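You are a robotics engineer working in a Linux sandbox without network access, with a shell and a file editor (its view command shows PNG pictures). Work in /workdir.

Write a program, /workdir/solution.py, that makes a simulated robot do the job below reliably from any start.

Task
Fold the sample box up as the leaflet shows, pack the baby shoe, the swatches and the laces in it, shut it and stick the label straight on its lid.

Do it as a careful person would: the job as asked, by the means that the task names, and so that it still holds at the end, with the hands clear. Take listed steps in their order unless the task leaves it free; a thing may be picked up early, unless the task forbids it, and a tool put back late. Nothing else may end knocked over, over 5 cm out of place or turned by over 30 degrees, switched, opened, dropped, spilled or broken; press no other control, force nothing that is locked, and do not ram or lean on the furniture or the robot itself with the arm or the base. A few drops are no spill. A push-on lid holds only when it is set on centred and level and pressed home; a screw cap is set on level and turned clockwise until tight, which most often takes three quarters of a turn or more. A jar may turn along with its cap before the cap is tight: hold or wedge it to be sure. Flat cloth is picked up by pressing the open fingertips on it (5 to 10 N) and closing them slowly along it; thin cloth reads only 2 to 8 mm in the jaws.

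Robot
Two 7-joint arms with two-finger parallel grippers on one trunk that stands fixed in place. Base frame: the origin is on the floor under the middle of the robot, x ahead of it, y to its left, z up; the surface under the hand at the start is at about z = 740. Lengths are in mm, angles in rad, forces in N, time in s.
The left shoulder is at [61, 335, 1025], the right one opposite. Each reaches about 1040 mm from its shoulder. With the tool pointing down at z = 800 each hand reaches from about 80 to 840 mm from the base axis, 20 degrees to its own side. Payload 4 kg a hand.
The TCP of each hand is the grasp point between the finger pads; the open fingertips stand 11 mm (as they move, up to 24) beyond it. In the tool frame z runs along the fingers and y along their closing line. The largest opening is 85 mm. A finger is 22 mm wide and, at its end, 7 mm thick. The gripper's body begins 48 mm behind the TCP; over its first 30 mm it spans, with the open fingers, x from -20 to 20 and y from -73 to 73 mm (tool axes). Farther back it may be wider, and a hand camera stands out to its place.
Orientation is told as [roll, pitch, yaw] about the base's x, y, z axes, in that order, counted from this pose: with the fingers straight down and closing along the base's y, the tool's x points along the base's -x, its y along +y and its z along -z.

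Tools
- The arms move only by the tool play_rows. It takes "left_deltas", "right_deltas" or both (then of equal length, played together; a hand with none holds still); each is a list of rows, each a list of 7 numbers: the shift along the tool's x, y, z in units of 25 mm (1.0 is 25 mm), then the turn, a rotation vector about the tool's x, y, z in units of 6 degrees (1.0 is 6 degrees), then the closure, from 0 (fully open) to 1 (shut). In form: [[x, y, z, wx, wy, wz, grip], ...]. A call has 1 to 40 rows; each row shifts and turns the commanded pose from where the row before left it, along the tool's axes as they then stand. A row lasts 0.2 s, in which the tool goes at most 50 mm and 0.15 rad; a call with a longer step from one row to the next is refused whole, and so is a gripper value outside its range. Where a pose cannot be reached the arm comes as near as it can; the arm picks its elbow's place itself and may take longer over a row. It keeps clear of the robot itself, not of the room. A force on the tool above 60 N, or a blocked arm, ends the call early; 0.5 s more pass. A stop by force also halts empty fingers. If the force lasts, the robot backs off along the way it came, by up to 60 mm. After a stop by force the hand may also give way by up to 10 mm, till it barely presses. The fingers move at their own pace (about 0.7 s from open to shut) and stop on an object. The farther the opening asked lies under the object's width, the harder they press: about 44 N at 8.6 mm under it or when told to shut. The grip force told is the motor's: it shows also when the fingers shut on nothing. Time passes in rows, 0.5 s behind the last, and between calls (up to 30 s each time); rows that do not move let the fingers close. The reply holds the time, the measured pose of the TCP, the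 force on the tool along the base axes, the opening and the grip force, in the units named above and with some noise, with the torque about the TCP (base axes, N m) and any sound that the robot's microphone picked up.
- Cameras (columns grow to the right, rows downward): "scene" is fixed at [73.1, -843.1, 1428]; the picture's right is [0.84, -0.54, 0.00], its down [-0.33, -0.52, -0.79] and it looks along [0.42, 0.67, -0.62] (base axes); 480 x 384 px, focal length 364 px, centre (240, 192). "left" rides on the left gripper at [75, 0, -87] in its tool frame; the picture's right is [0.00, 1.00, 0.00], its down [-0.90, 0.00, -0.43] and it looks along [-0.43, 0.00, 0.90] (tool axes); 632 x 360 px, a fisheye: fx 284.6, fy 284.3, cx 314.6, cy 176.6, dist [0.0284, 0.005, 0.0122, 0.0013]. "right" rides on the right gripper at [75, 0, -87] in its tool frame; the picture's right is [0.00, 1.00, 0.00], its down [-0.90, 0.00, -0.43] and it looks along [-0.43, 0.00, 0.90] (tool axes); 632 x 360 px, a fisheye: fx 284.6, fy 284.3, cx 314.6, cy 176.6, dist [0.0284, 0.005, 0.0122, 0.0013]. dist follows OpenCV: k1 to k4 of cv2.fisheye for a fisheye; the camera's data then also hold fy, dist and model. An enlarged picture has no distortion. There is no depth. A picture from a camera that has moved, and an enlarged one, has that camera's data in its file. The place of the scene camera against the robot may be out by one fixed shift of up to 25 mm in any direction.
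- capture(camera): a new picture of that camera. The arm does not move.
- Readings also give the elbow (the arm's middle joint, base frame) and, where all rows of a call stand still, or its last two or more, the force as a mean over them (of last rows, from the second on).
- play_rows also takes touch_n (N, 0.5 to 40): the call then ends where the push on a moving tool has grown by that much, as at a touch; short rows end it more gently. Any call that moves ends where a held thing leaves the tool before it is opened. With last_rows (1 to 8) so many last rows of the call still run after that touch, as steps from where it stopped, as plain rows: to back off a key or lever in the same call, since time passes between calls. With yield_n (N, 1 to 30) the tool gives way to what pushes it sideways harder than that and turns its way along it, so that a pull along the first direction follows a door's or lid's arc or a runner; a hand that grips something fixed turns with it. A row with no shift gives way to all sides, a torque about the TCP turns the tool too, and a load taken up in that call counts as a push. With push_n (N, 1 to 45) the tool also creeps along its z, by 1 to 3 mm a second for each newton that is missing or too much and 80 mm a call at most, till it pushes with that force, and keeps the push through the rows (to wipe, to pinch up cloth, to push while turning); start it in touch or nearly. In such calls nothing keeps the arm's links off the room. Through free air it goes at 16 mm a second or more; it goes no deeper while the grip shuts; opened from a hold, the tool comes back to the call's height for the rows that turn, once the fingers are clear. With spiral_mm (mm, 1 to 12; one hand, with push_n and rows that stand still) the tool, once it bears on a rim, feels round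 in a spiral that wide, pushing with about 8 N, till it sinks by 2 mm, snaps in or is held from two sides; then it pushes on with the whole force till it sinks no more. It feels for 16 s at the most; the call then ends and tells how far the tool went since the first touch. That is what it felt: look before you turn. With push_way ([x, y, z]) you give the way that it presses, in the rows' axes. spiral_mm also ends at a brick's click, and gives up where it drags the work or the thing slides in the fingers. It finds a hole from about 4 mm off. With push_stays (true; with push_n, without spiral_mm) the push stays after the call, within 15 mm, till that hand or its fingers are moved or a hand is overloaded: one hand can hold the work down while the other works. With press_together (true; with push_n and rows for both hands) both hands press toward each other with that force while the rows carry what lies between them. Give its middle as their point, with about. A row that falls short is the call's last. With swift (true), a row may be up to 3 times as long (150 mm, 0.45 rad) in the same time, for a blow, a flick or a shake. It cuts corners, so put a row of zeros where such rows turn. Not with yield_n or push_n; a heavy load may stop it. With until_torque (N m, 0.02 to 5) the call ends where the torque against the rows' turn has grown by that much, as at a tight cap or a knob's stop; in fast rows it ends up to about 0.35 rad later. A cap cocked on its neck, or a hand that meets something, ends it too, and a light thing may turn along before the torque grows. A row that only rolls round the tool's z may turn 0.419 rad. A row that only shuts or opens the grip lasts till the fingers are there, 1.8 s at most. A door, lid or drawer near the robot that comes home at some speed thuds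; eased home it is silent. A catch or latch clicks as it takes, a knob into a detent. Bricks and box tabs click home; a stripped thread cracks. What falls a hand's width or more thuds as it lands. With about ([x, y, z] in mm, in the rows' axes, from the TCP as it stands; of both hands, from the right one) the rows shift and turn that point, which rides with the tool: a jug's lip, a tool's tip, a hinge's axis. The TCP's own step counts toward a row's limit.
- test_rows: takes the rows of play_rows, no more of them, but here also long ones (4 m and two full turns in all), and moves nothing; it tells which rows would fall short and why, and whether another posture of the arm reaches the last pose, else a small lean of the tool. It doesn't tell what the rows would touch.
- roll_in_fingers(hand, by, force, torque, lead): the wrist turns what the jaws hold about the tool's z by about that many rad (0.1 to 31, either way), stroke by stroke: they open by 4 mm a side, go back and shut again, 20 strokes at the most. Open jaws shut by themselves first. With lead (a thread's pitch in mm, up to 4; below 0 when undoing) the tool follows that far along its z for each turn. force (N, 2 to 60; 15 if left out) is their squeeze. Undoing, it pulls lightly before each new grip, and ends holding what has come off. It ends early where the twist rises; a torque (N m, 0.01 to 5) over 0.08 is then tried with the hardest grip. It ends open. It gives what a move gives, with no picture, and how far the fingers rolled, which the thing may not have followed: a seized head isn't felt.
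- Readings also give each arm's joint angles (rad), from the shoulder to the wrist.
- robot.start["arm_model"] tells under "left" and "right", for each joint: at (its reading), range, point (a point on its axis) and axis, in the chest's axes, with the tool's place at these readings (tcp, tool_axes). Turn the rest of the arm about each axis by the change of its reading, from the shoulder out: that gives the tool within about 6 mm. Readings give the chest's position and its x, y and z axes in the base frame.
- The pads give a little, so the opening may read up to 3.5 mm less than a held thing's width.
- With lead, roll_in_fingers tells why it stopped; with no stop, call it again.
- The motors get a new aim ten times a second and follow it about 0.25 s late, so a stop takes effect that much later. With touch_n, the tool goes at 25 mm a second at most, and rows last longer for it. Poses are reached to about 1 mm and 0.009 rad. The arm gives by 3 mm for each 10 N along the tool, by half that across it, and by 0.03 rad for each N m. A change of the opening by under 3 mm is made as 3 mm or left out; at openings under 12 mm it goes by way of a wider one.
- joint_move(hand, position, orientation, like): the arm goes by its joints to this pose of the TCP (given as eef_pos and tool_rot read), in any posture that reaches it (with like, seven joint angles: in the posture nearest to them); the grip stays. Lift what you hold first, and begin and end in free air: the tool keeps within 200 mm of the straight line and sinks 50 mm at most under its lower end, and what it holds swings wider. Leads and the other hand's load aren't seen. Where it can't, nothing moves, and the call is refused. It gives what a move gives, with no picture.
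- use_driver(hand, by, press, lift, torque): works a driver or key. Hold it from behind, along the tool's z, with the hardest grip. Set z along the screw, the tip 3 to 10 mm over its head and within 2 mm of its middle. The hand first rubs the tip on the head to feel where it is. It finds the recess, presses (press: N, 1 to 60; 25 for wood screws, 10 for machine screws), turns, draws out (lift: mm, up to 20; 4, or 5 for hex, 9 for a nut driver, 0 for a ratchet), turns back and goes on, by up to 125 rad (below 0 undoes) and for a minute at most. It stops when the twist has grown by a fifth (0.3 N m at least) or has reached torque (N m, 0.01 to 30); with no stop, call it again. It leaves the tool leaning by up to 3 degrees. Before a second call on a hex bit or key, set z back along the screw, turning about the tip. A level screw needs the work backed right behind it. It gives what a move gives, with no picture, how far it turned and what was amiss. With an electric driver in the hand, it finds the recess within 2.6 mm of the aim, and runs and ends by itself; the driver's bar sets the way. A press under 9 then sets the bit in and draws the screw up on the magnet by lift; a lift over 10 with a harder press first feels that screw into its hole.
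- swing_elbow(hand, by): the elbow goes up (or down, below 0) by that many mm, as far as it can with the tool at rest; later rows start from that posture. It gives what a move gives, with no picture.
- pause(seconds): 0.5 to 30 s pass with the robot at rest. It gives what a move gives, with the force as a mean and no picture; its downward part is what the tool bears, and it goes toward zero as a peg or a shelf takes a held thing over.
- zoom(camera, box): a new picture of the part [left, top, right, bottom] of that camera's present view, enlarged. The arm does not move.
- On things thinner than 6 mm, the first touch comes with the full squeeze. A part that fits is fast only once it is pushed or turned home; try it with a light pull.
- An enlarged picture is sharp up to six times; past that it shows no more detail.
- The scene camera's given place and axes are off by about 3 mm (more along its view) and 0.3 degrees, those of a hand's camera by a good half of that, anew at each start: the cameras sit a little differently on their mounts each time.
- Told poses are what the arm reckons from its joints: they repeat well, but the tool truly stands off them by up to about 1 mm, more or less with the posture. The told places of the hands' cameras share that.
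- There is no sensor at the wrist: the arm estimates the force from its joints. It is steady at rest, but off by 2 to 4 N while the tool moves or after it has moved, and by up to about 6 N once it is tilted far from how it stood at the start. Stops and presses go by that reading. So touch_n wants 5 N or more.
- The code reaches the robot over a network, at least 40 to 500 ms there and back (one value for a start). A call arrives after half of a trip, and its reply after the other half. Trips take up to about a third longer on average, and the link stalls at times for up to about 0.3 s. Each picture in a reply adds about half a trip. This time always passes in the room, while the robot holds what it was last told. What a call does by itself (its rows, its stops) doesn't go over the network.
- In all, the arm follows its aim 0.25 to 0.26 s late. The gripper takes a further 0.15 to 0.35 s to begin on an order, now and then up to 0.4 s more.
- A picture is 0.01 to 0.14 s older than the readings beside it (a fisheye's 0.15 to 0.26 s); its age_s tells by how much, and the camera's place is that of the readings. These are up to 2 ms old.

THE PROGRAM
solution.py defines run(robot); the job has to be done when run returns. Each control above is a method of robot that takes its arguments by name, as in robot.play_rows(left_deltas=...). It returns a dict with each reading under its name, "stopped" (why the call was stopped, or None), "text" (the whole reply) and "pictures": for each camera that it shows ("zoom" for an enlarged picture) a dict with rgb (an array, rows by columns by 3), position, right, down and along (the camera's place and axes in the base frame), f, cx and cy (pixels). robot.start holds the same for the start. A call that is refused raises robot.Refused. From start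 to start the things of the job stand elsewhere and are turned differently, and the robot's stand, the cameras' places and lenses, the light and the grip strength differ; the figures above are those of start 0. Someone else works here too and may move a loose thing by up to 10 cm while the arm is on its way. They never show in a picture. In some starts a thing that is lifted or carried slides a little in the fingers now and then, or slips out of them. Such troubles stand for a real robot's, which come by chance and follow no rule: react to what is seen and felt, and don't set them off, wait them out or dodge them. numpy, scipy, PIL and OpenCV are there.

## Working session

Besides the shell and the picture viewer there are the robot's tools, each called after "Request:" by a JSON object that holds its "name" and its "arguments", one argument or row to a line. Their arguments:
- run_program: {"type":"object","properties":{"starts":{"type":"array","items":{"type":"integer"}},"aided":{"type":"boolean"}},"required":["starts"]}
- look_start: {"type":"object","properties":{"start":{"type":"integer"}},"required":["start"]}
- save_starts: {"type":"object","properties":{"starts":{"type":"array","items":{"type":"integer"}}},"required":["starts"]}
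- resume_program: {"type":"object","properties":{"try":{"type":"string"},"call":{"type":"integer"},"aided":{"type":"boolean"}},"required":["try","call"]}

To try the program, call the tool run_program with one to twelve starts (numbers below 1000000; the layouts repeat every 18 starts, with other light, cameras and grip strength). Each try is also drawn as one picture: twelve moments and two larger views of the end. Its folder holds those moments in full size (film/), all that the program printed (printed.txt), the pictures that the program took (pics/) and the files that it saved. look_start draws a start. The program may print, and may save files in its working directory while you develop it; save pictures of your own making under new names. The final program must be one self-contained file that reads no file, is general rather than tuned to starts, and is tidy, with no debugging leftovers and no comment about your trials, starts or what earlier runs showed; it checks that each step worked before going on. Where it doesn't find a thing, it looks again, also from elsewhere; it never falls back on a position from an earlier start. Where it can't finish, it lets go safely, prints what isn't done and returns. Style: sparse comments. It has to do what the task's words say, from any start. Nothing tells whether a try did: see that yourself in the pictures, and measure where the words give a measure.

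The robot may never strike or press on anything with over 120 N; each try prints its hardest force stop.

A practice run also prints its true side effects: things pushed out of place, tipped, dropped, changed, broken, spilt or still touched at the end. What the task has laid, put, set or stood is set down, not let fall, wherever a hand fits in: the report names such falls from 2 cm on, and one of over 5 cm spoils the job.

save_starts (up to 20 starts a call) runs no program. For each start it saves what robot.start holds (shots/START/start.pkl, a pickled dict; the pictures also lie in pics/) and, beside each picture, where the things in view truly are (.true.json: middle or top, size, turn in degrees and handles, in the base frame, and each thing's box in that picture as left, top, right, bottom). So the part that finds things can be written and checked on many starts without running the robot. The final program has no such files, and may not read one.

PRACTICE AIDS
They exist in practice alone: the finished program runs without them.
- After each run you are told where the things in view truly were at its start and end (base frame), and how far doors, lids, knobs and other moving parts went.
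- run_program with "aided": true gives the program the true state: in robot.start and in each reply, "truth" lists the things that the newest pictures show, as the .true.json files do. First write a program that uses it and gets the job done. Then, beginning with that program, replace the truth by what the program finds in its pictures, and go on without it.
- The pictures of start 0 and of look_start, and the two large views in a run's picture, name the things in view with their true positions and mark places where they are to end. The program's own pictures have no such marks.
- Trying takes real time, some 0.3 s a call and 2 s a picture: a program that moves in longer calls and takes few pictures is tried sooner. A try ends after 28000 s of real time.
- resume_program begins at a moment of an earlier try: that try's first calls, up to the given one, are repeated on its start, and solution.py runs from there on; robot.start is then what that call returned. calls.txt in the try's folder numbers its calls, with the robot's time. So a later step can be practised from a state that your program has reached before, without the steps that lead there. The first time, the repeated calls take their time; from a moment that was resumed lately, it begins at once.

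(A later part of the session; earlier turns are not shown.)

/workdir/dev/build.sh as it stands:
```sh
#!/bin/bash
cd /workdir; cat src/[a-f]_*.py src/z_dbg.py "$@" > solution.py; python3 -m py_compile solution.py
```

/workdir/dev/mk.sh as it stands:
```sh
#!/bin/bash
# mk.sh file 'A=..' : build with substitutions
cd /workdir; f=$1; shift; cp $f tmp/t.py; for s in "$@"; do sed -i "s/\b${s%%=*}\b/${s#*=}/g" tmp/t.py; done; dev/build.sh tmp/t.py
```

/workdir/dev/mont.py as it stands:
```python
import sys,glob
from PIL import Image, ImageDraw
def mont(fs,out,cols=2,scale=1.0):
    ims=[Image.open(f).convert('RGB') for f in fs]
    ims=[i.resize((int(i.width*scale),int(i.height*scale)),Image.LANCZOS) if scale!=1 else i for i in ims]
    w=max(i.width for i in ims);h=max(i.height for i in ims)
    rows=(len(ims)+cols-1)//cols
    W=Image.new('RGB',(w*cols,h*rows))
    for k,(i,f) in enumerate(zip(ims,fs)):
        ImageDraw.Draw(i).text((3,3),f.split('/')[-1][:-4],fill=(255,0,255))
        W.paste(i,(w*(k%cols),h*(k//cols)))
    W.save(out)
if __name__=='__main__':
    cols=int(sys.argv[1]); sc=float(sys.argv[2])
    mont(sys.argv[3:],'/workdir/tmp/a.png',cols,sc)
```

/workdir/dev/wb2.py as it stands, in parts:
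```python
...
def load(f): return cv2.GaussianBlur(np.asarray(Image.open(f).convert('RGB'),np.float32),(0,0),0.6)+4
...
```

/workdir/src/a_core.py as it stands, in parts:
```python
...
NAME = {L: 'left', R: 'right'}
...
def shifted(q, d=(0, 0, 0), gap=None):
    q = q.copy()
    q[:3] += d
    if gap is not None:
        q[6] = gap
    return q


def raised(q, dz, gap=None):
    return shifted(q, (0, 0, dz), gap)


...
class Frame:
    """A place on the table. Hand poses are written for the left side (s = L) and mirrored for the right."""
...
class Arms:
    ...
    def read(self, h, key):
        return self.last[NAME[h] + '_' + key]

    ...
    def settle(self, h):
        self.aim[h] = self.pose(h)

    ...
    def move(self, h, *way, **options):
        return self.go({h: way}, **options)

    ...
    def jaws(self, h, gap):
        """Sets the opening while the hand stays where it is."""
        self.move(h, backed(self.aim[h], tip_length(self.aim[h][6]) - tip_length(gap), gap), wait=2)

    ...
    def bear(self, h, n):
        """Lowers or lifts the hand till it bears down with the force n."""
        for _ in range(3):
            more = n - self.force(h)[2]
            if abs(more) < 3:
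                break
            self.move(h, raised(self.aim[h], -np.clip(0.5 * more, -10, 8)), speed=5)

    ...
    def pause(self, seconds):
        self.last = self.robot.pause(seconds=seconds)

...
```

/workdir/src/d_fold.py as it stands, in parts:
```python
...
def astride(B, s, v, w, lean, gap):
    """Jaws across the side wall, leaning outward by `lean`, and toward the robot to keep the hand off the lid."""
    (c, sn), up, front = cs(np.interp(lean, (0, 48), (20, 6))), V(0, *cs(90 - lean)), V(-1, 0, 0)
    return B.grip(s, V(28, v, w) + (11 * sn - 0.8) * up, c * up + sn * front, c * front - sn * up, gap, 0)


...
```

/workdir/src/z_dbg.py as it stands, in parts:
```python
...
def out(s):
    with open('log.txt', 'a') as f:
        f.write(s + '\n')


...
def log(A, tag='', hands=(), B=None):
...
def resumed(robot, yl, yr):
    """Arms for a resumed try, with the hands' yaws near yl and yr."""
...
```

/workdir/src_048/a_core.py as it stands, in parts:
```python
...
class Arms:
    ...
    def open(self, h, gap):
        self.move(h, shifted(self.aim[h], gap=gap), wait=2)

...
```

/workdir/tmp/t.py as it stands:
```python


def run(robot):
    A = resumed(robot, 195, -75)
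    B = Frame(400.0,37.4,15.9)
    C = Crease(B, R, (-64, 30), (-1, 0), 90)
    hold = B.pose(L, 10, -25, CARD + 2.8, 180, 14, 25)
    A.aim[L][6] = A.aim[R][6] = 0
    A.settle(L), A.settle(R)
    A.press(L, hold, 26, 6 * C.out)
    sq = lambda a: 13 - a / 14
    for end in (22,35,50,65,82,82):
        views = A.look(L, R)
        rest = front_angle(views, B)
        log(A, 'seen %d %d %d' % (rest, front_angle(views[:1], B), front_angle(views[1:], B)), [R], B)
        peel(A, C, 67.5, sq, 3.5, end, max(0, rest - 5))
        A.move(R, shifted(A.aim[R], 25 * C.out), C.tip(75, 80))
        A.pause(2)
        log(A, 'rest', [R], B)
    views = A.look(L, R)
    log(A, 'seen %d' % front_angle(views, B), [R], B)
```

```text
truly, at the start (base frame, mm): sample box middle [404.0, -1.0, 741.0], turned -58.0 degrees; baby shoe middle [358.0, -312.0, 762.0], turned -43.0 degrees; sample box inside top [407.0, 1.0, 743.0], turned -58.0 degrees; swatches middle [500.0, -304.0, 748.0], turned -75.0 degrees; laces middle [352.0, 358.0, 749.0], turned 72.0 degrees; label middle [502.0, 319.0, 815.0], turned -71.0 degrees; label feeder middle [537.0, 331.0, 777.0], turned -71.0 degrees; sample box left lid wing middle [513.0, 193.0, 741.0], turned to 0.0 degrees (shut 90.0, open 0.0); sample box left back ear middle [424.0, 151.0, 741.0], turned to 0.0 degrees (shut 90.0, open 0.0); sample box tuck flap middle [648.0, 150.0, 741.0], turned to -0.0 degrees (shut 90.0, open 0.0); sample box lid middle [569.0, 102.0, 741.0], turned to -0.0 degrees (shut 90.0, open 0.0); sample box right front ear middle [384.0, -153.0, 741.0], turned to -0.0 degrees (shut 90.0, open 0.0); sample box right wall top middle [491.0, -141.0, 741.0], turned to 0.0 degrees (shut 90.0, open 0.0); sample box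 back wall middle [488.0, 51.0, 741.0], turned to -0.0 degrees (shut 90.0, open 0.0); sample box right inner wall middle [510.0, -172.0, 741.0], turned to 0.0 degrees (shut 90.0, open 0.0); sample box right outer wall middle [471.0, -109.0, 741.0], turned to 0.0 degrees (shut 90.0, open 0.0)
truly, at the end (base frame, mm): label middle [474.0, -37.0, 809.0], turned -90.0 degrees; label feeder middle [537.0, 330.0, 777.0], turned -71.0 degrees; football boot middle [433.0, -458.0, 775.0], turned 90.0 degrees; leaflet middle [734.0, -361.0, 873.0], turned -92.0 degrees; sample box right wall top middle [471.0, -107.0, 810.0], turned to 85.1 degrees (shut 90.0, open 0.0); sample box right outer wall middle [471.0, -110.0, 776.0], turned to 89.6 degrees (shut 90.0, open 0.0); sample box right inner wall middle [471.0, -103.0, 777.0], turned to 94.3 degrees (shut 90.0, open 0.0); sample box right lid wing middle [471.0, -94.0, 782.0], turned to 101.8 degrees (shut 90.0, open 0.0); sample box left wall top middle [472.0, 73.0, 810.0], turned to 85.8 degrees (shut 90.0, open 0.0); sample box left outer wall middle [472.0, 77.0, 776.0], turned to 89.6 degrees (shut 90.0, open 0.0); sample box left inner wall middle [472.0, 70.0, 777.0], turned to 93.6 degrees (shut 90.0, open 0.0); sample box left lid wing middle [472.0, 59.0, 782.0], turned to 103.2 degrees (shut 90.0, open 0.0); sample box lid middle [472.0, -17.0, 807.0], turned to 91.1 degrees (shut 90.0, open 0.0); sample box back wall middle [535.0, -17.0, 776.0], turned to 91.0 degrees (shut 90.0, open 0.0); sample box front wall middle [407.0, -16.0, 775.0], turned to 89.3 degrees (shut 90.0, open 0.0); shoe jack middle [475.0, -699.0, 793.0], turned -180.0 degrees
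truly, parts that move: sample box left lid wing turns from 90 (shut) to 0 (open) degrees: 0 at the start, -1.5 to 172 on the way, 103.2 at the end; sample box left back ear turns from 90 (shut) to 0 (open) degrees: 0 at the start, 0 to 172 on the way, 89.6 at the end; sample box tuck flap turns from 90 (shut) to 0 (open) degrees: -0 at the start, -0 to 114.6 on the way, 88.6 at the end; sample box lid turns from 90 (shut) to 0 (open) degrees: -0 at the start, -46.7 to 91.1 on the way, 91.1 at the end; sample box right front ear turns from 90 (shut) to 0 (open) degrees: -0 at the start, -10.6 to 170.5 on the way, 89.6 at the end; sample box right wall top turns from 90 (shut) to 0 (open) degrees: 0 at the start, 0 to 87.4 on the way, 85.1 at the end; sample box back wall turns from 90 (shut) to 0 (open) degrees: -0 at the start, -0.7 to 132.9 on the way, 91 at the end; sample box right inner wall turns from 90 (shut) to 0 (open) degrees: 0 at the start, 0 to 131.9 on the way, 94.3 at the end

start 437: the program ran to its end; ended at 691 s after 308 calls; force stops 0; side effects: none; picture: runs/072_start437/film.png
truly, at the start (base frame, mm): sample box middle [510.0, 13.0, 741.0], turned -109.0 degrees; baby shoe middle [479.0, -330.0, 762.0], turned 98.0 degrees; sample box inside top [514.0, 12.0, 743.0], turned -109.0 degrees; swatches middle [622.0, -310.0, 748.0], turned -54.0 degrees; laces middle [457.0, 311.0, 749.0], turned 53.0 degrees; label middle [546.0, 346.0, 815.0], turned -74.0 degrees; sample box right inner wall middle [444.0, -177.0, 741.0], turned to 0.0 degrees (shut 90.0, open 0.0); sample box right wall top middle [456.0, -143.0, 741.0], turned to 0.0 degrees (shut 90.0, open 0.0); sample box left front ear middle [458.0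, 157.0, 741.0], turned to -0.0 degrees (shut 90.0, open 0.0); label feeder middle [581.0, 356.0, 777.0], turned -74.0 degrees; sample box right back ear middle [562.0, -131.0, 741.0], turned to 0.0 degrees (shut 90.0, open 0.0); sample box left inner wall middle [577.0, 203.0, 741.0], turned to 0.0 degrees (shut 90.0, open 0.0); sample box left wall top middle [565.0, 169.0, 741.0], turned to 0.0 degrees (shut 90.0, open 0.0); sample box right outer wall middle [468.0, -107.0, 741.0], turned to 0.0 degrees (shut 90.0, open 0.0); sample box left outer wall middle [552.0, 133.0, 741.0], turned to 0.0 degrees (shut 90.0, open 0.0); sample box right lid wing middle [659.0, -153.0, 741.0], turned to 0.0 degrees (shut 90.0, open 0.0)
truly, at the end (base frame, mm): label middle [465.0, -19.0, 809.0], turned -89.0 degrees; label feeder middle [581.0, 356.0, 777.0], turned -74.0 degrees; football boot middle [583.0, -458.0, 775.0], turned 90.0 degrees; sample box left wall top middle [461.0, 94.0, 810.0], turned to 81.9 degrees (shut 90.0, open 0.0); sample box right wall top middle [464.0, -86.0, 810.0], turned to 84.8 degrees (shut 90.0, open 0.0); sample box right outer wall middle [464.0, -90.0, 776.0], turned to 89.6 degrees (shut 90.0, open 0.0); sample box left outer wall middle [461.0, 97.0, 776.0], turned to 89.7 degrees (shut 90.0, open 0.0); sample box left inner wall middle [461.0, 90.0, 777.0], turned to 97.4 degrees (shut 90.0, open 0.0); sample box right inner wall middle [464.0, -83.0, 777.0], turned to 94.6 degrees (shut 90.0, open 0.0); sample box left lid wing middle [462.0, 80.0, 782.0], turned to 103.2 degrees (shut 90.0, open 0.0); sample box lid middle [463.0, 4.0, 807.0], turned to 91.0 degrees (shut 90.0, open 0.0); sample box back wall middle [526.0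, 5.0, 776.0], turned to 91.1 degrees (shut 90.0, open 0.0); leaflet middle [889.0, -375.0, 873.0], turned -90.0 degrees; sample box front wall middle [398.0, 3.0, 775.0], turned to 89.3 degrees (shut 90.0, open 0.0); shoe jack middle [625.0, -699.0, 793.0], turned -180.0 degrees
truly, parts that move: sample box right inner wall turns from 90 (shut) to 0 (open) degrees: 0 at the start, 0 to 131.4 on the way, 94.6 at the end; sample box right wall top turns from 90 (shut) to 0 (open) degrees: 0 at the start, -0.5 to 87.5 on the way, 84.8 at the end; sample box left front ear turns from 90 (shut) to 0 (open) degrees: -0 at the start, -0 to 172 on the way, 89.6 at the end; sample box right back ear turns from 90 (shut) to 0 (open) degrees: 0 at the start, -0.6 to 172 on the way, 89.6 at the end; sample box left inner wall turns from 90 (shut) to 0 (open) degrees: 0 at the start, 0 to 134.9 on the way, 97.4 at the end; sample box left wall top turns from 90 (shut) to 0 (open) degrees: 0 at the start, 0 to 82.4 on the way, 81.9 at the end; sample box right outer wall turns from 90 (shut) to 0 (open) degrees: 0 at the start, -1.9 to 90.4 on the way, 89.6 at the end; sample box left outer wall turns from 90 (shut) to 0 (open) degrees: 0 at the start, -0.1 to 90.4 on the way, 89.7 at the end

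start 438: the program ran to its end; ended at 569 s after 285 calls; force stops 0; side effects: none; picture: runs/072_start438/film.png
truly, at the start (base frame, mm): sample box middle [490.0, -49.0, 741.0], turned -69.0 degrees; baby shoe middle [459.0, -343.0, 762.0], turned 76.0 degrees; sample box inside top [493.0, -48.0, 743.0], turned -69.0 degrees; swatches middle [716.0, -307.0, 748.0], turned 154.0 degrees; laces middle [569.0, 400.0, 749.0], turned 6.0 degrees; label middle [738.0, 260.0, 815.0], turned -95.0 degrees; sample box right front ear middle [443.0, -195.0, 741.0], turned to -0.0 degrees (shut 90.0, open 0.0); sample box right wall top middle [550.0, -203.0, 741.0], turned to 0.0 degrees (shut 90.0, open 0.0); sample box right inner wall middle [563.0, -237.0, 741.0], turned to 0.0 degrees (shut 90.0, open 0.0); sample box right outer wall middle [536.0, -168.0, 741.0], turned to 0.0 degrees (shut 90.0, open 0.0); sample box left back ear middle [537.0, 96.0, 741.0], turned to 0.0 degrees (shut 90.0, open 0.0); sample box left wall top middle [430.0, 104.0, 741.0], turned to 0.0 degrees (shut 90.0, open 0.0); sample box left inner wall middle [416.0, 138.0, 741.0], turned to 0.0 degrees (shut 90.0, open 0.0); sample box left outer wall middle [443.0, 69.0, 741.0], turned to 0.0 degrees (shut 90.0, open 0.0); sample box left lid wing middle [633.0, 122.0, 741.0], turned to 0.0 degrees (shut 90.0, open 0.0); sample box right back ear middle [623.0, -125.0, 741.0], turned to 0.0 degrees (shut 90.0, open 0.0)
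truly, at the end (base frame, mm): label middle [477.0, -11.0, 809.0], turned -89.0 degrees; football boot middle [583.0, -458.0, 775.0], turned 90.0 degrees; sample box left wall top middle [470.0, 104.0, 811.0], turned to 73.3 degrees (shut 90.0, open 0.0); sample box right wall top middle [472.0, -76.0, 810.0], turned to 78.8 degrees (shut 90.0, open 0.0); sample box left outer wall middle [470.0, 107.0, 776.0], turned to 89.8 degrees (shut 90.0, open 0.0); sample box left inner wall middle [470.0, 100.0, 778.0], turned to 105.9 degrees (shut 90.0, open 0.0); sample box right outer wall middle [472.0, -80.0, 776.0], turned to 89.7 degrees (shut 90.0, open 0.0); sample box right inner wall middle [472.0, -73.0, 777.0], turned to 100.5 degrees (shut 90.0, open 0.0); label feeder middle [775.0, 257.0, 777.0], turned -95.0 degrees; sample box lid middle [472.0, 14.0, 807.0], turned to 91.1 degrees (shut 90.0, open 0.0); sample box back wall middle [535.0, 14.0, 776.0], turned to 91.0 degrees (shut 90.0, open 0.0); sample box front wall middle [407.0, 13.0, 775.0], turned to 89.4 degrees (shut 90.0, open 0.0); leaflet middle [894.0, -371.0, 873.0], turned -91.0 degrees; shoe jack middle [625.0, -699.0, 793.0], turned -180.0 degrees
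truly, parts that move: sample box right front ear turns from 90 (shut) to 0 (open) degrees: -0 at the start, -11.8 to 166.6 on the way, 89.6 at the end; sample box right wall top turns from 90 (shut) to 0 (open) degrees: 0 at the start, 0 to 80.8 on the way, 78.8 at the end; sample box right inner wall turns from 90 (shut) to 0 (open) degrees: 0 at the start, 0 to 135 on the way, 100.5 at the end; sample box right outer wall turns from 90 (shut) to 0 (open) degrees: 0 at the start, -1.8 to 90.5 on the way, 89.7 at the end; sample box left back ear turns from 90 (shut) to 0 (open) degrees: 0 at the start, 0 to 172 on the way, 89.6 at the end; sample box left wall top turns from 90 (shut) to 0 (open) degrees: 0 at the start, 0 to 80.7 on the way, 73.3 at the end; sample box left inner wall turns from 90 (shut) to 0 (open) degrees: 0 at the start, 0 to 135.5 on the way, 105.9 at the end; sample box left outer wall turns from 90 (shut) to 0 (open) degrees: 0 at the start, 0 to 90.4 on the way, 89.8 at the end
```

```bash
cd /workdir; dev/sum.sh 072 2>/dev/null | cut -c1-200; grep -n "in tray laces" runs/072_start432/log.txt | head -3; awk '/in tray swatches/{c++} c>=2' runs/072_start432/log.txt | cut -c1-200 | head -70
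```

```text
427(13) pressed*8 set[25.8, 0.6, 17.1] clk22 out[0, 0] ajar0.00 label(6,-20,-0.4) laid-0.2 
428(14) pressed*6 set[26.0, 6.9, 17.9] clk22 out[0, 0] ajar0.00 label(1,-22,-0.4) laid-0.7 
       !! t268 stopped in row 13 (left hand): the held thing left the tool
429(15) pressed*6 set[31.3, 2.0, 17.7] clk22 out[0, 0] ajar0.00 label(2,-22,1.1) laid0.5 
430(16) pressed*6 laid*2 set[25.7, 1.4, 15.4] clk22 out[0, 0] ajar0.00 label(3,-21,0.2) laid0.5 
431(17) pressed*4 set[25.8, 0.9, 16.1] clk22 out[0, 01] ajar0.00 label(2,-21,0.2) laid-0.7 
432(0) pressed*9 outside*3 gripped*2 wing flat*0 tuck*0 shut*0 pinch *0 laid*0 set[27.6, 1.7] clk022 out[1.0, 0, 0] ajar Stopped: the laces cannot be got into the box. Not done: packing the laces, shu
The hands could not be drawn back: right hand out of reach, approached as far as the arm can
       !! t501 right hand out of reach, : row 32 (row 32: joint 6, 7 at its end ; short by 7.0 mm and 0.14 rad)
       !! t504 right hand out of reach, : row 1 (row 1: joint 6, 7 at its end ; short by 6.0 mm and 0.105 rad)
       !! t506 right hand out of reach, : row 1 (row 1: joint 6, 7 at its end ; short by 6.0 mm and 0.105 rad)
       !! t508 right hand out of reach, : row 1 (row 1: joint 6, 7 at its end ; short by 6.0 mm and 0.105 rad)
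       !! t510 right hand out of reach, : row 1 (row 1: joint 6, 7 at its end ; short by 7.0 mm and 0.122 rad)
433(1) pressed*14 outside*4 set[31.7, 1.3, 16.6] clk0022 out[1.0, 1.0, 0, 0] ajar0.00 label(2,-19,0.1) laid0.0 
       !! t374 stopped in row 13 (left hand): the held thing left the tool
434(2) pressed*5 set[27.8, 1.8, 20.5] clk22 out[0, 0] ajar0.00 label(0,-19,0.1) laid-0.1 
       !! t264 stopped in row 4 (left hand): the held thing left the tool
435(3) pressed*6 set[30.1, 12.6, 16.0] clk22 out[0, 0] ajar0.00 label(3,-21,-0.1) laid0.3 
436(4) pressed*8 set[28.1, 1.1, 17.0] clk22 out[0, 0] ajar0.00 label(0,-20,0.1) laid0.8 
437(5) pressed*4 missed*1 set[23.5, 1.3, 28.3] clk22 out[0, 0] ajar0.00 label(-0,-22,0.8) laid-0.1 
438(6) pressed*4 set[22.8, 7.6, 17.7] clk22 out[0, 0] ajar0.00 label(4,-23,0.5) laid-0.1 
116:in tray laces 0 t485 box-2,0,0/0
135:in tray laces 0 t536 box-2,0,0/0
154:in tray laces 0 t586 box-2,0,0/0
in tray swatches 2396 t476 box-2,-0,0/0
   spot shape 0.5 0.84 (387.7,-141.5,-12.2) T(386,-141,-12)
box t485 box-2,0,0/0
in tray laces 0 t485 box-2,0,0/0
   grip [343.8, 80.4, 743.0, 54.0, 0.0, 0.0, 85.0] 0 42.63 
   grip [343.8, 80.4, 743.0, 54.0, 0.0, 0.0, 85.0] 0 42.63 
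   spot laces 0.41 (331.1,158.8,150.0) T(335,166,138)
 !! t501 right hand out of reach, approached as far as the arm can: row 32 (row 32: joint 6, 7 at its end (1 is at the shoulder); short by 7.0 mm and 0.14 rad)
   elbow right 244.52 -244.52 [46.0, 59.0, 121.0, 88.0, 124.0, -117.0, -175.0] t: 502.6 
 !! t504 right hand out of reach, approached as far as the arm can: row 1 (row 1: joint 6, 7 at its end (1 is at the shoulder); short by 6.0 mm and 0.105 rad)
   elbow right 244.58 -244.58 [46.0, 59.0, 121.0, 88.0, 124.0, -117.0, -175.0] t: 504.7 
 !! t506 right hand out of reach, approached as far as the arm can: row 1 (row 1: joint 6, 7 at its end (1 is at the shoulder); short by 6.0 mm and 0.105 rad)
   elbow right 245.04 -245.04 [46.0, 59.0, 121.0, 88.0, 124.0, -117.0, -176.0] t: 506.9 
 !! t508 right hand out of reach, approached as far as the arm can: row 1 (row 1: joint 6, 7 at its end (1 is at the shoulder); short by 6.0 mm and 0.105 rad)
   elbow right 245.04 -245.04 [46.0, 59.0, 121.0, 88.0, 124.0, -117.0, -176.0] t: 509.0 
 !! t510 right hand out of reach, approached as far as the arm can: row 1 (row 1: joint 6, 7 at its end (1 is at the shoulder); short by 7.0 mm and 0.122 rad)
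   elbow right 246.03 -246.03 [46.0, 59.0, 121.0, 89.0, 123.0, -117.0, -176.0] t: 511.1 
 !! t512 right hand out of reach, approached as far as the arm can: row 1 (row 1: joint 6, 7 at its end (1 is at the shoulder); short by 7.0 mm and 0.122 rad)
   elbow right 246.04 -246.04 [46.0, 60.0, 122.0, 89.0, 123.0, -118.0, -175.0] t: 513.2 
 !! t514 right hand out of reach, approached as far as the arm can: row 1 (row 1: joint 6, 7 at its end (1 is at the shoulder); short by 7.0 mm and 0.122 rad)
   spot shape 0.5 0.81 (387.5,-141.5,-12.3) T(386,-141,-12)
box t536 box-2,0,0/0
in tray laces 0 t536 box-2,0,0/0
   grip [343.8, 80.4, 743.0, 54.0, 0.0, 0.0, 85.0] 0 42.57 
   grip [343.8, 80.4, 743.0, 54.0, 0.0, 0.0, 85.0] 0 42.57 
   spot laces 0.41 (370.9,165.9,50.0) T(335,166,138)
 !! t552 right hand out of reach, approached as far as the arm can: row 31 (row 31: joint 6, 7 at its end (1 is at the shoulder); short by 3.0 mm and 0.052 rad)
   elbow right 243.17 -243.17 [46.0, 59.0, 121.0, 87.0, 124.0, -117.0, -175.0] t: 552.6 
 !! t554 right hand out of reach, approached as far as the arm can: row 1 (row 1: joint 6, 7 at its end (1 is at the shoulder); short by 5.0 mm and 0.087 rad)
   elbow right 242.90 -242.90 [46.0, 59.0, 121.0, 87.0, 124.0, -117.0, -175.0] t: 554.8 
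 !! t556 right hand out of reach, approached as far as the arm can: row 1 (row 1: joint 6, 7 at its end (1 is at the shoulder); short by 6.0 mm and 0.105 rad)
   elbow right 244.07 -243.79 [46.0, 59.0, 121.0, 87.0, 124.0, -117.0, -176.0] t: 556.9 
 !! t558 right hand out of reach, approached as far as the arm can: row 1 (row 1: joint 6, 7 at its end (1 is at the shoulder); short by 6.0 mm and 0.122 rad)
   elbow right 243.59 -243.59 [45.0, 59.0, 121.0, 87.0, 124.0, -117.0, -175.0] t: 559.0 
 !! t560 right hand out of reach, approached as far as the arm can: row 1 (row 1: joint 6, 7 at its end (1 is at the shoulder); short by 6.0 mm and 0.122 rad)
   elbow right 245.44 -245.44 [46.0, 59.0, 121.0, 88.0, 123.0, -117.0, -176.0] t: 561.2 
 !! t562 right hand out of reach, approached as far as the arm can: row 1 (row 1: joint 6, 7 at its end (1 is at the shoulder); short by 7.0 mm and 0.122 rad)
   elbow right 245.44 -245.44 [46.0, 59.0, 121.0, 88.0, 123.0, -117.0, -176.0] t: 563.3 
 !! t564 right hand out of reach, approached as far as the arm can: row 1 (row 1: joint 6, 7 at its end (1 is at the shoulder); short by 7.0 mm and 0.122 rad)
   spot shape 0.5 0.83 (387.8,-141.7,-12.3) T(386,-141,-12)
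box t586 box-2,0,0/0
in tray laces 0 t586 box-2,0,0/0
   grip [343.8, 80.4, 743.0, 54.0, 0.0, 0.0, 85.0] 0 42.99 
   grip [343.8, 80.4, 743.0, 54.0, 0.0, 0.0, 85.0] 0 42.99 
   spot laces 0.41 (370.7,166.6,50.0) T(335,166,138)
 !! t602 right hand out of reach, approached as far as the arm can: row 32 (row 32: joint 6, 7 at its end (1 is at the shoulder); short by 7.0 mm and 0.14 rad)
   elbow right 242.93 -242.83 [46.0, 59.0, 121.0, 87.0, 124.0, -117.0, -175.0] t: 602.7 
 !! t604 right hand out of reach, approached as far as the arm can: row 1 (row 1: joint 6, 7 at its end (1 is at the shoulder); short by 6.0 mm and 0.105 rad)
   elbow right 243.62 -243.62 [45.0, 59.0, 121.0, 87.0, 124.0, -117.0, -175.0] t: 604.8 
 !! t606 right hand out of reach, approached as far as the arm can: row 1 (row 1: joint 6, 7 at its end (1 is at the shoulder); short by 6.0 mm and 0.105 rad)
   elbow right 245.44 -245.64 [46.0, 59.0, 121.0, 88.0, 123.0, -117.0, -175.0] t: 606.9 
 !! t608 right hand out of reach, approached as far as the arm can: row 1 (row 1: joint 6, 7 at its end (1 is at the shoulder); short by 6.0 mm and 0.105 rad)
   elbow right 245.63 -246.43 [46.0, 59.0, 121.0, 88.0, 123.0, -117.0, -175.0] t: 609.0 
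 !! t610 right hand out of reach, approached as far as the arm can: row 1 (row 1: joint 6, 7 at its end (1 is at the shoulder); short by 7.0 mm and 0.122 rad)
   elbow right 246.34 -246.34 [46.0, 59.0, 121.0, 88.0, 123.0, -117.0, -176.0] t: 611.2 
 !! t612 right hand out of reach, approached as far as the arm can: row 1 (row 1: joint 6, 7 at its end (1 is at the shoulder); short by 7.0 mm and 0.122 rad)
   elbow right 245.84 -245.84 [45.0, 60.0, 122.0, 89.0, 123.0, -118.0, -175.0] t: 613.3 
 !! t614 right hand out of reach, approached as far as the arm can: row 1 (row 1: joint 6, 7 at its end (1 is at the shoulder); short by 7.0 mm and 0.122 rad)
   spot shape 0.5 0.81 (387.5,-141.5,-12.2) T(386,-141,-12)
box t636 box-2,0,0/0
in tray laces 0 t636 box-2,0,0/0
   grip [343.8, 80.4, 743.0, 54.0, 0.0, 0.0, 85.0] 0 42.59 
   grip [343.8, 80.4, 743.0, 54.0, 0.0, 0.0, 85.0] 0 42.59 
   spot laces 0.40 (370.9,165.9,50.0) T(335,166,138)
 !! t652 right hand out of reach, approached as far as the arm can: row 32 (row 32: joint 6, 7 at its end (1 is at the shoulder); short by 7.0 mm and 0.14 rad)
   elbow right 243.77 -243.77 [46.0, 59.0, 121.0, 88.0, 124.0, -118.0, -175.0] t: 652.8 
 !! t654 right hand out of reach, approached as far as the arm can: row 1 (row 1: joint 6, 7 at its end (1 is at the shoulder); short by 6.0 mm and 0.105 rad)
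   elbow right 244.15 -244.25 [46.0, 59.0, 122.0, 88.0, 123.0, -117.0, -175.0] t: 654.9 
 !! t656 right hand out of reach, approached as far as the arm can: row 1 (row 1: joint 6, 7 at its end (1 is at the shoulder); short by 6.0 mm and 0.105 rad)
   elbow right 245.27 -245.27 [46.0, 60.0, 121.0, 88.0, 123.0, -117.0, -175.0] t: 657.0 
```

```bash
cd /workdir; grep -n "capture" runs/072_start432/calls.txt | awk '$2>484 && $2<500'; ls runs/072_start432/pics | grep png | sed -n '25,40p' | tr '\n' ' '; grep -nE "^(gripped|set|wall held)" runs/072_start432/log.txt | cut -c1-220; grep -c "spot laces" runs/0[4-7]*/log.txt | awk -F: '$2>4' | head -20
```

```text
234:234 485.7 s capture
238:238 492.2 s capture
270_right.png 275_left.png 279_left.png 301_left.png 305_left.png 326_left.png 331_left.png 352_left.png 356_left.png 377_left.png 382_left.png 403_left.png 407_left.png 428_left.png 432_left.png 453_left.png 59:wall held t266 r[-9.7 -89.4 47.9] d[-0 -1 -8] f[-5 -0 17] e-158 j51,42,52|134,-49,26 w9.6 l[75.3 59.8 178.0] d[-1 2 -14] f[-4 -1 12] e46 j0,58,-10|-85,72,-34 w3.2 box-2,1,-1/0 F88
96:gripped t415 r[373.0 -418.9 759.0] d[-0 -1 -1] f[1 2 5] e-129 j15,36,44|128,-32,-150 w32.8
98:set t426 r[25.4 -17.7 27.6] d[0 0 0] f[-0 1 1] e-102 j60,34,36|132,-15,-87 w32.8 box-1,1,0/0 B89
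109:gripped t458 r[558.8 -394.8 738.7] d[-1 -0 -1] f[0 2 -0] e-95 j11,48,30|146,-44,20 w66.0
110:set t468 r[-29.3 0.4 1.7] d[-1 -0 -2] f[-1 1 4] e-70 j50,36,23|145,-24,-11 w66.0 box-1,0,0/0
runs/047_start9/log.txt:5
runs/049_start190/log.txt:5
runs/072_start432/log.txt:13
```

```bash
cd /workdir; ls runs/072_start432/pics | grep png | sed -n '18,27p' | tr '\n' ' '; python3 dev/mont.py 2 1 runs/072_start432/pics/{275,279}_left.png; sed -n 1,95p runs/072_start432/log.txt | grep -E "elbow|!!|hem|astride|outside|pressed|lid t|pinched" | cut -c1-200
```

```text
211_left.png 224_right.png 230_right.png 235_right.png 248_right.png 252_right.png 257_right.png 270_right.png 275_left.png 279_left.png pinched 64 t51 r[-82.9 -49.4 39.9] d[0 -1 0] f[-2 1 1] e-87 j59,33,31|19,-10,39 w2.8 box1,-0,-0/0 F64
lid t65 r[-96.9 -49.6 333.9] d[1 -0 1] f[-1 1 0] e4 j89,0,7|55,65,-18 w2.8 l[220.8 62.1 192.0] d[-1 -0 -1] f[-6 -4 -5] e15 j-6,79,-3|-80,102,-164 w2.8 box-5,0,0/21 F20
hem t150 r[-0.1 -185.3 41.7] d[0 -2 -0] f[-0 5 0] e228 j-54,59,-63|36,43,158 w3.2 box-0,3,0/0 RT4 RI58
astride t160 r[27.9 -94.0 84.4] d[0 0 -1] f[-1 2 1] e274 j-59,76,-77|41,37,152 w62.0 box-0,1,0/0 RO78 RT5 RI56
 !! t167 stopped in row 4 (right hand): the held thing left the tool; the commanded pose is now the measured one
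pressed t174 r[29.9 -90.3 8.8] d[-2 0 -15] f[-6 -2 40] e15 j18,37,-3|102,10,57 w9.2 box-0,1,0/0 RT69 RI111
pressed t182 r[29.5 -89.9 8.3] d[-2 -0 -15] f[-11 -5 42] e9 j19,36,-1|102,8,59 w9.6 box-0,1,0/0
pressed t191 r[29.5 -89.6 8.4] d[-1 -0 -16] f[-8 -0 42] e21 j16,37,-4|104,9,56 w9.2 box-0,1,0/0
pressed t199 r[28.4 -90.3 8.2] d[-0 0 -16] f[-7 -1 42] e19 j17,37,-4|103,9,57 w9.2 box-1,1,-1/0
outside 1.00 clicks 0 t210 box-1,1,-1/0 RO51 RT40 RI74
astride t216 r[27.9 -93.2 84.3] d[0 -0 -1] f[-1 2 1] e274 j-58,76,-76|41,36,152 w62.4 box-1,1,-1/0 RFe87 RO72
pressed t229 r[28.0 -90.0 8.5] d[0 -0 -16] f[-10 1 40] e-86 j40,38,26|80,-7,75 w9.6 box-1,1,-1/0 RT70 RI110
pressed t238 r[27.8 -89.9 8.4] d[0 -0 -16] f[-5 3 40] e-84 j40,38,27|77,-10,78 w9.2 box-2,1,-1/0 RT70
 !! t242 heard: click, click
pressed t247 r[27.5 -89.7 6.9] d[0 -0 -17] f[-11 1 43] e-83 j39,39,26|77,-9,79 w9.2 box-2,1,-1/0 RT86 RI94
outside 0.00 clicks 2 t259 box-2,1,-1/0
hem t320 l[0.0 184.6 41.3] d[-0 2 -0] f[-1 -3 -1] e147 j-11,47,-42|12,23,152 w2.8 box-2,-2,0/0 LI56
astride t330 l[27.2 93.0 83.5] d[1 1 0] f[-4 2 -3] e215 j-19,61,-57|21,6,147 w62.0 box-1,-1,0/0 LO79 LI55
 !! t339 stopped in row 3 (left hand): the held thing left the tool; the commanded pose is now the measured one
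pressed t346 l[29.3 88.7 7.9] d[-1 1 -23] f[-10 5 41] e-24 j53,46,8|21,24,113 w9.6 box-1,-1,-1/0 LT70 LI110
pressed t357 l[30.2 88.0 6.8] d[-2 2 -26] f[-7 8 40] e-16 j52,46,7|22,23,112 w9.6 box-1,-2,-1/0 LT80 LI101
 !! t360 heard: click, click
outside 0.00 clicks 2 t368 box-2,-2,-1/0
   elbow right 156.91 -42.29 [57.0, 14.0, 33.0, 116.0, 171.0, -53.0, -32.0] t: 386.6 
   elbow right 212.32 -112.46 [26.0, 26.0, 52.0, 126.0, 150.0, -42.0, -170.0] t: 398.1 
   elbow right 112.46 -96.63 [23.0, 24.0, 47.0, 125.0, 153.0, -41.0, -174.0] t: 399.4 
   elbow right 143.90 -104.45 [22.0, 25.0, 50.0, 126.0, 151.0, -42.0, -172.0] t: 404.5 
```

View /workdir/tmp/a.png

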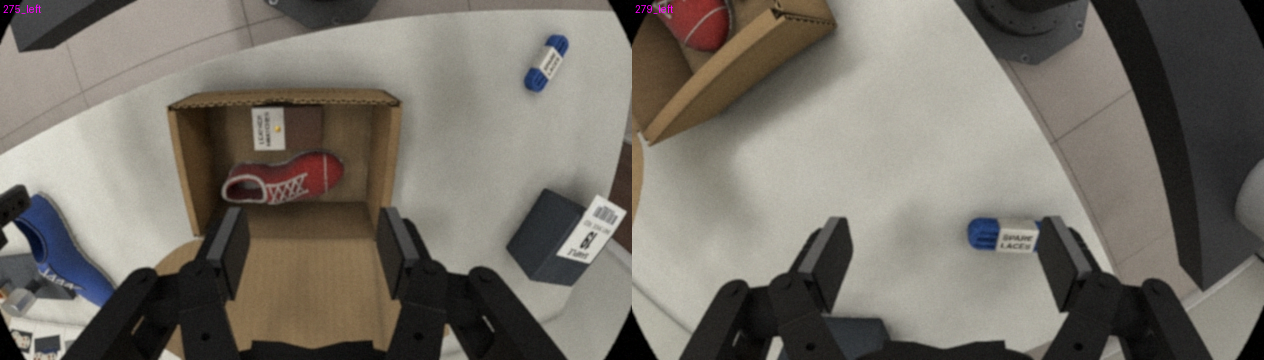

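```bash
cd /workdir; sed -n 1,130p runs/072_start433/log.txt | grep -E "^(box|ear|behind|hem|let go|astride|level|down|outside|pressed|loose|held| !!)" | sed -E 's/ e-?[0-9]+ j[-0-9,|]+//g' | cut -c1-150 | head -75; python3 - <<'EOF'
import glob,pickle,numpy as np
n=0
for f in sorted(glob.glob('/workdir/shots/*/start.pkl')):
    s=pickle.load(open(f,'rb'))
    for h in ('left','right'):
        j=np.degrees(s[h+'_joint angles'])
        a=max(abs(j[[0,2]]))>120 or j[5]<0
        b=max(abs(j[[0,2,4]]))>110
        if a or b: print(f.split('/')[-2],h,a,b,j.round())
EOF
```

```text
box t95 box-0,-0,0/0 B88 Lid-21
ear t101 r[-47.4 -46.8 13.8] d[1 0 0] f[-2 3 1] box-1,0,0/0 F78 RFe170
ear t109 r[45.7 -46.2 13.9] d[1 -0 0] f[-3 3 -0] box-1,-1,0/0 RFe94 RBe172
held t118 l[73.6 58.8 178.3] d[0 3 -10] f[1 -2 18] w3.1 box-1,-1,0/0 F84 B92 Lid-9 RBe95
box t122 box-0,-1,0/0
behind 0.00 0.91 t122 box-0,-1,0/0
hem t133 r[-0.6 -185.0 41.7] d[1 -2 -1] f[-0 5 -1] w3.1 box-1,1,0/0 RT6 RI56
let go t138 r[-0.5 -158.7 142.2] d[1 1 -0] f[-2 1 -1] w40.0 box-1,-1,0/0 RO34 RT1 RI35
astride t142 r[27.3 -93.7 83.9] d[1 0 -0] f[-0 -1 -0] w61.9 box-1,-1,0/0 RO81 RT6 RI53
level t146 r[27.8 -83.0 51.4] d[0 0 -1] f[-1 2 -1] w34.3 box-1,-1,0/0 RFe90 RO88 RT11 RI123
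down t148 r[28.0 -86.1 43.8] d[0 -2 -5] f[-3 3 6] w17.7 box-1,-1,0/0 RBe90 RO90 RT29 RI132
 !! t150 stopped in row 5 (right hand): the held thing left the tool; the commanded pose is now the measured one
pressed t156 r[30.4 -90.5 9.3] d[-2 1 -25] f[-9 -2 41] w9.1 box-0,-1,0/0 RT60 RI120
loose t158 r[30.1 -90.4 10.8] d[-2 0 -26] f[0 3 1] w14.3 box-1,-1,0/0 RT57
pressed t166 r[30.5 -90.2 7.9] d[-2 0 -26] f[-5 -2 45] w9.1 box-1,-1,0/0 RT70 RI110
loose t169 r[29.1 -89.9 9.7] d[-1 -0 -28] f[0 3 2] w14.0 box-2,-0,0/0 RT68
pressed t176 r[30.6 -89.4 8.3] d[-3 -1 -29] f[-9 -3 41] w9.1 box-2,0,0/0 RT70
loose t178 r[29.8 -89.6 9.6] d[-2 -0 -30] f[-1 3 1] w14.3 box-2,-0,0/0 RT68
pressed t185 r[30.8 -89.4 8.6] d[-3 -1 -25] f[-8 0 41] w9.1 box-3,-0,0/0
loose t188 r[30.5 -89.4 9.8] d[-3 -1 -26] f[1 1 2] w14.3 box-3,-0,0/0 RT66 RI112
outside 1.00 clicks 0 t195 box-3,-0,0/0 RFe88 RO52 RT39 RI73
astride t200 r[27.9 -93.4 83.9] d[0 -0 -0] f[-0 0 -0] w62.4 box-3,1,0/0 RO71
level t203 r[28.7 -81.7 51.2] d[-1 -1 -1] f[-1 1 2] w33.3 box-3,1,0/0 RO85 RT43 RI93
down t204 r[28.8 -87.7 39.9] d[-1 0 -1] f[1 2 2] w15.6 box-3,1,0/0 RO90 RT56 RI116
pressed t212 r[30.1 -89.0 8.2] d[-2 -1 -25] f[-10 -2 42] w9.1 box-3,1,0/0 RT70 RI110
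loose t214 r[29.1 -89.1 9.8] d[-1 -1 -27] f[-0 1 3] w14.3 box-3,1,0/0 RT67
pressed t221 r[30.6 -89.0 8.5] d[-3 -1 -24] f[-8 -1 43] w9.1 box-3,1,0/0 RT70
loose t223 r[29.9 -89.1 9.8] d[-2 -1 -25] f[-3 4 3] w14.3 box-4,1,0/0 RT66
pressed t231 r[31.4 -88.7 8.3] d[-3 -1 -27] f[-7 1 45] w9.1 box-3,1,0/0 RT71
loose t234 r[30.9 -89.3 9.6] d[-3 -1 -28] f[-2 4 2] w14.3 box-3,1,0/0 RT67
pressed t240 r[31.2 -88.9 8.1] d[-3 -1 -25] f[-8 -2 41] w9.1 box-4,1,0/0 RT72
loose t243 r[30.0 -88.6 9.6] d[-2 -1 -27] f[-2 1 -1] w14.3 box-4,1,0/0 RT67
outside 1.00 clicks 0 t250 box-4,0,0/0 RO52 RT39 RI73
astride t255 r[27.2 -93.2 85.0] d[1 -0 -1] f[0 0 2] w63.2 box-4,1,0/0 RO74
level t258 r[26.8 -81.3 50.7] d[1 -1 -1] f[1 3 1] w33.5 box-4,1,0/0 RO86 RT47 RI88
down t260 r[26.6 -86.9 39.2] d[1 -1 -0] f[1 2 0] w14.3 box-4,1,0/0 RO90 RT58 RI114
pressed t267 r[27.9 -88.9 8.2] d[0 -1 -23] f[-11 -2 40] w9.1 box-3,1,0/0 RT70 RI110
loose t269 r[27.5 -88.9 9.3] d[0 -1 -24] f[-0 -2 2] w14.3 box-4,1,0/0 RT68
pressed t276 r[28.1 -88.7 8.0] d[-0 -1 -24] f[-8 -2 41] w9.1 box-3,1,0/0 RT71
loose t279 r[27.5 -88.4 9.3] d[0 -2 -25] f[-1 -1 1] w14.3 box-4,1,0/0 RT67
pressed t286 r[28.7 -88.4 8.0] d[-1 -2 -28] f[-9 -4 41] w9.1 box-4,1,0/0 RT73 RI107
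loose t288 r[27.4 -88.6 9.1] d[1 -1 -28] f[1 0 2] w14.0 box-4,1,0/0 RT71
 !! t291 heard: click, click
pressed t295 r[28.6 -88.5 7.0] d[-1 -2 -21] f[-8 -1 43] w9.1 box-4,1,0/0 RT86 RI94
loose t297 r[27.5 -88.2 8.0] d[0 -2 -22] f[-2 0 4] w14.0 box-5,2,0/0
outside 0.00 clicks 2 t304 box-5,2,0/0
box t329 box-2,-1,-0/0 B87 Lid-22
ear t335 l[-47.1 47.1 13.5] d[1 -1 1] f[0 0 0] box-2,-1,-0/0 LFe172
ear t344 l[46.8 46.4 12.9] d[-0 -0 1] f[-4 1 0] box-1,-2,-0/0 LFe95 LBe172
box t348 box-2,-1,-0/0
behind 0.00 0.92 t348 box-2,-1,-0/0
hem t360 l[0.8 185.3 41.8] d[-1 2 -1] f[-0 -4 1] w3.1 box-2,-2,-0/0 LT8 LI54
let go t366 l[-0.0 159.0 141.9] d[0 -1 -0] f[-1 1 1] w40.0 box-1,-1,-0/0 LI35
astride t370 l[27.7 94.9 84.4] d[0 -1 -1] f[-0 0 1] w61.9 box-1,-1,-0/0 LO77 LI53
 !! t374 stopped in row 13 (left hand): the held thing left the tool; the commanded pose is now the measured one
level t375 l[27.9 82.1 51.5] d[0 0 -1] f[-1 0 3] w33.3 box-1,-1,-0/0 LFe89 LBe89 LO86 LT12 LI122
down t376 l[28.3 84.5 43.7] d[-0 3 -5] f[-3 -1 12] w18.5 box-2,0,-0/0 LO90 LT24 LI135
 !! t378 stopped in row 4 (left hand): the held thing left the tool; the commanded pose is now the measured one
 !! t381 stopped in row 4 (left hand): the held thing left the tool; the commanded pose is now the measured one
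pressed t386 l[29.0 89.6 7.7] d[-1 0 -20] f[-2 9 39] w9.6 box-2,0,-0/0 LT73 LI107
loose t388 l[28.9 88.9 8.5] d[-1 1 -21] f[-4 2 5] w14.0 box-2,0,-0/0
 !! t390 heard: click, click
pressed t395 l[29.1 89.2 6.6] d[-1 1 -21] f[-2 12 42] w9.6 box-2,0,-0/0 LT86 LI94
loose t397 l[28.6 88.7 7.3] d[-1 1 -21] f[1 -0 4] w14.3 box-2,-1,-0/0
outside 0.00 clicks 2 t404 box-2,-1,-0/0 B89 LT84
box t422 box-0,-2,-0/0 RT84
 !! t443 stopped in row 11 (right hand): the force on the tool changed by as much as was asked; the commanded pose now lies on the row's line, as far 
box t452 box-0,-3,-0/0
box t455 box-0,-3,-0/0
box t484 box-0,-2,0/0
box t491 box-1,0,0/0
190 left True True [140. -49.  84.  94.  49.  92. 124.]
336 left True True [136. -47.  82.  94.  47.  94. 126.]
344 left True True [138. -47.  83.  91.  46.  95. 126.]
409 right True True [123. -38.  81.  93.  37.  92. 138.]
```

```bash
cd /workdir; awk '$2>146 && $2<172' runs/072_start433/calls.txt; grep -h "^   place" runs/072_start433/log.txt runs/072_start432/log.txt; grep -B1 "^box t122" runs/072_start433/log.txt; for d in runs/059_* runs/064_* runs/072_*; do python3 - $d <<'EOF'
import sys,re
d=sys.argv[1]; L=open(d+'/log.txt').read().split('\n')
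r=[l for l in L if l.startswith('pressed') and ' r[' in l]; l=[l for l in L if l.startswith('pressed') and ' l[' in l]
pl=[x for x in L if x.startswith('   place')]
print(d[5:],len(r),len(l),pl[0].split()[2:5] if pl else '', end=' | ')
EOF
done
```

```text
69 148.1 s play_rows
70 149.8 s play_rows
71 150.6 s play_rows
72 151.9 s play_rows
73 152.9 s play_rows
74 153.9 s play_rows
75 155.1 s play_rows
76 156.1 s play_rows
77 158.4 s play_rows
78 160.6 s play_rows
79 161.6 s play_rows
80 162.5 s play_rows
81 163.7 s play_rows
82 164.7 s play_rows
83 165.4 s play_rows
84 166.2 s play_rows
85 168.7 s play_rows
86 170.9 s play_rows
87 171.8 s play_rows
   place 23.10 520.00 40.00 24 3.20 279.09 619.27 
   place -7.93 480.00 30.00 0 28.93 316.38 640.84 
   place 2.46 470.00 -120.00 0 9.80 312.87 621.96 
   place 10.05 390.00 -140.00 -12 19.15 290.74 655.14 
   spot shape 0.7 0.82 (516.8,41.3,23.7) T(517,40,24)
box t122 box-0,-1,0/0
059_start190 3 2 ['461.00', '50.00', '-15'] | 059_start209 3 2 ['470.00', '-70.00', '-6'] | 059_start301 3 3 ['440.00', '-120.00', '6'] | 059_start302 3 3 ['493.00', '40.00', '12'] | 059_start316 3 2 ['465.00', '70.00', '-12'] | 059_start328 3 2 ['490.00', '-20.00', '15'] | 059_start350 3 2 ['520.00', '-20.00', '12'] | 059_start365 2 3 ['515.00', '-10.00', '15'] | 059_start369 3 2 ['440.00', '30.00', '0'] | 059_start373 0 0 ['440.00', '-120.00', '6'] | 059_start381 3 3 ['410.00', '-80.00', '3'] | 059_start393 3 2 ['500.00', '10.00', '3'] | 064_start373 6 2 ['440.00', '-120.00', '6'] | 064_start416 3 2 ['470.00', '-10.00', '3'] | 064_start417 2 2 ['410.00', '-90.00', '3'] | 064_start418 2 1 ['490.00', '-20.00', '15'] | 064_start419 3 1 ['471.00', '0.00', '0'] | 064_start420 3 3 ['465.00', '20.00', '0'] | 064_start421 3 2 ['470.00', '-60.00', '9'] |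 064_start422 2 1 ['520.00', '-20.00', '12'] | 064_start423 2 2 ['440.00', '30.00', '0'] | 064_start424 2 1 ['465.00', '60.00', '-15'] | 064_start425 2 3 ['460.00', '-80.00', '0'] | 064_start426 3 3 ['460.00', '-10.00', '0'] | 072_start427 4 4 ['440.00', '-120.00', '3'] | 072_start428 3 3 ['503.00', '50.00', '12'] | 072_start429 4 2 ['500.00', '10.00', '3'] | 072_start430 4 2 ['443.00', '110.00', '0'] | 072_start431 2 2 ['400.00', '-60.00', '3'] | 072_start432 7 2 ['470.00', '-120.00', '0'] | 072_start433 12 2 ['520.00', '40.00', '24'] | 072_start434 4 1 ['460.00', '-10.00', '3'] | 072_start435 2 4 ['410.00', '-80.00', '3'] | 072_start436 4 4 ['490.00', '-20.00', '15'] | 072_start437 3 1 ['465.00', '0.00', '0'] | 072_start438 3 1 ['465.00', '10.00', '0'] | 
```

```bash
cd /workdir; cat > dev/t_tab.py <<'EOF'


def run(robot):
    A = resumed(robot, YL, YR)
    s = SIDE
    B = Frame(BX)
    A.aim[s][6] = 15
    A.settle(s)
    def lg(t):
        A.pause(0.5)
        log(A, t, [s], B)
        out('      ' + ' '.join('%s=%.1f' % (k[11:], t['now']) for k, t in ((t['name'], t) for t in A.last.get('truth', [])) if 'now' in t and NAME[s] in k and 'wing' not in k) + ' grip %s' % A.read(s, 'finger_force'))
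    lg('start')
    A.move(s, astride(B, s, 87.5, 15, 0, 15), speed=5)
    lg('15')
    A.move(s, astride(B, s, 88, 3, 0, 15), speed=3)
    lg('3')
    for n in (20, 30, 40, 48):
        A.bear(s, n)
        lg('bear %d' % n)
    for g in (11.9, 0):
        A.move(s, shifted(A.aim[s], 1 * s * B.M[:, 1], g), wait=2)
        lg('gap %d' % g)
    A.jaws(s, 14)
    out(A.last['text'])
    lg('loose')
    A.move(s, raised(A.aim[s], 1), speed=3)
    lg('up1')
    A.move(s, raised(A.aim[s], 3), speed=3)
    lg('up3')
EOF
dev/mk.sh dev/t_tab.py BX=516.8,41.3,23.7 YL=290 YR=24 SIDE=R; grep -n "now" dev/aid.py | head -3
```

```text
(no output)
```

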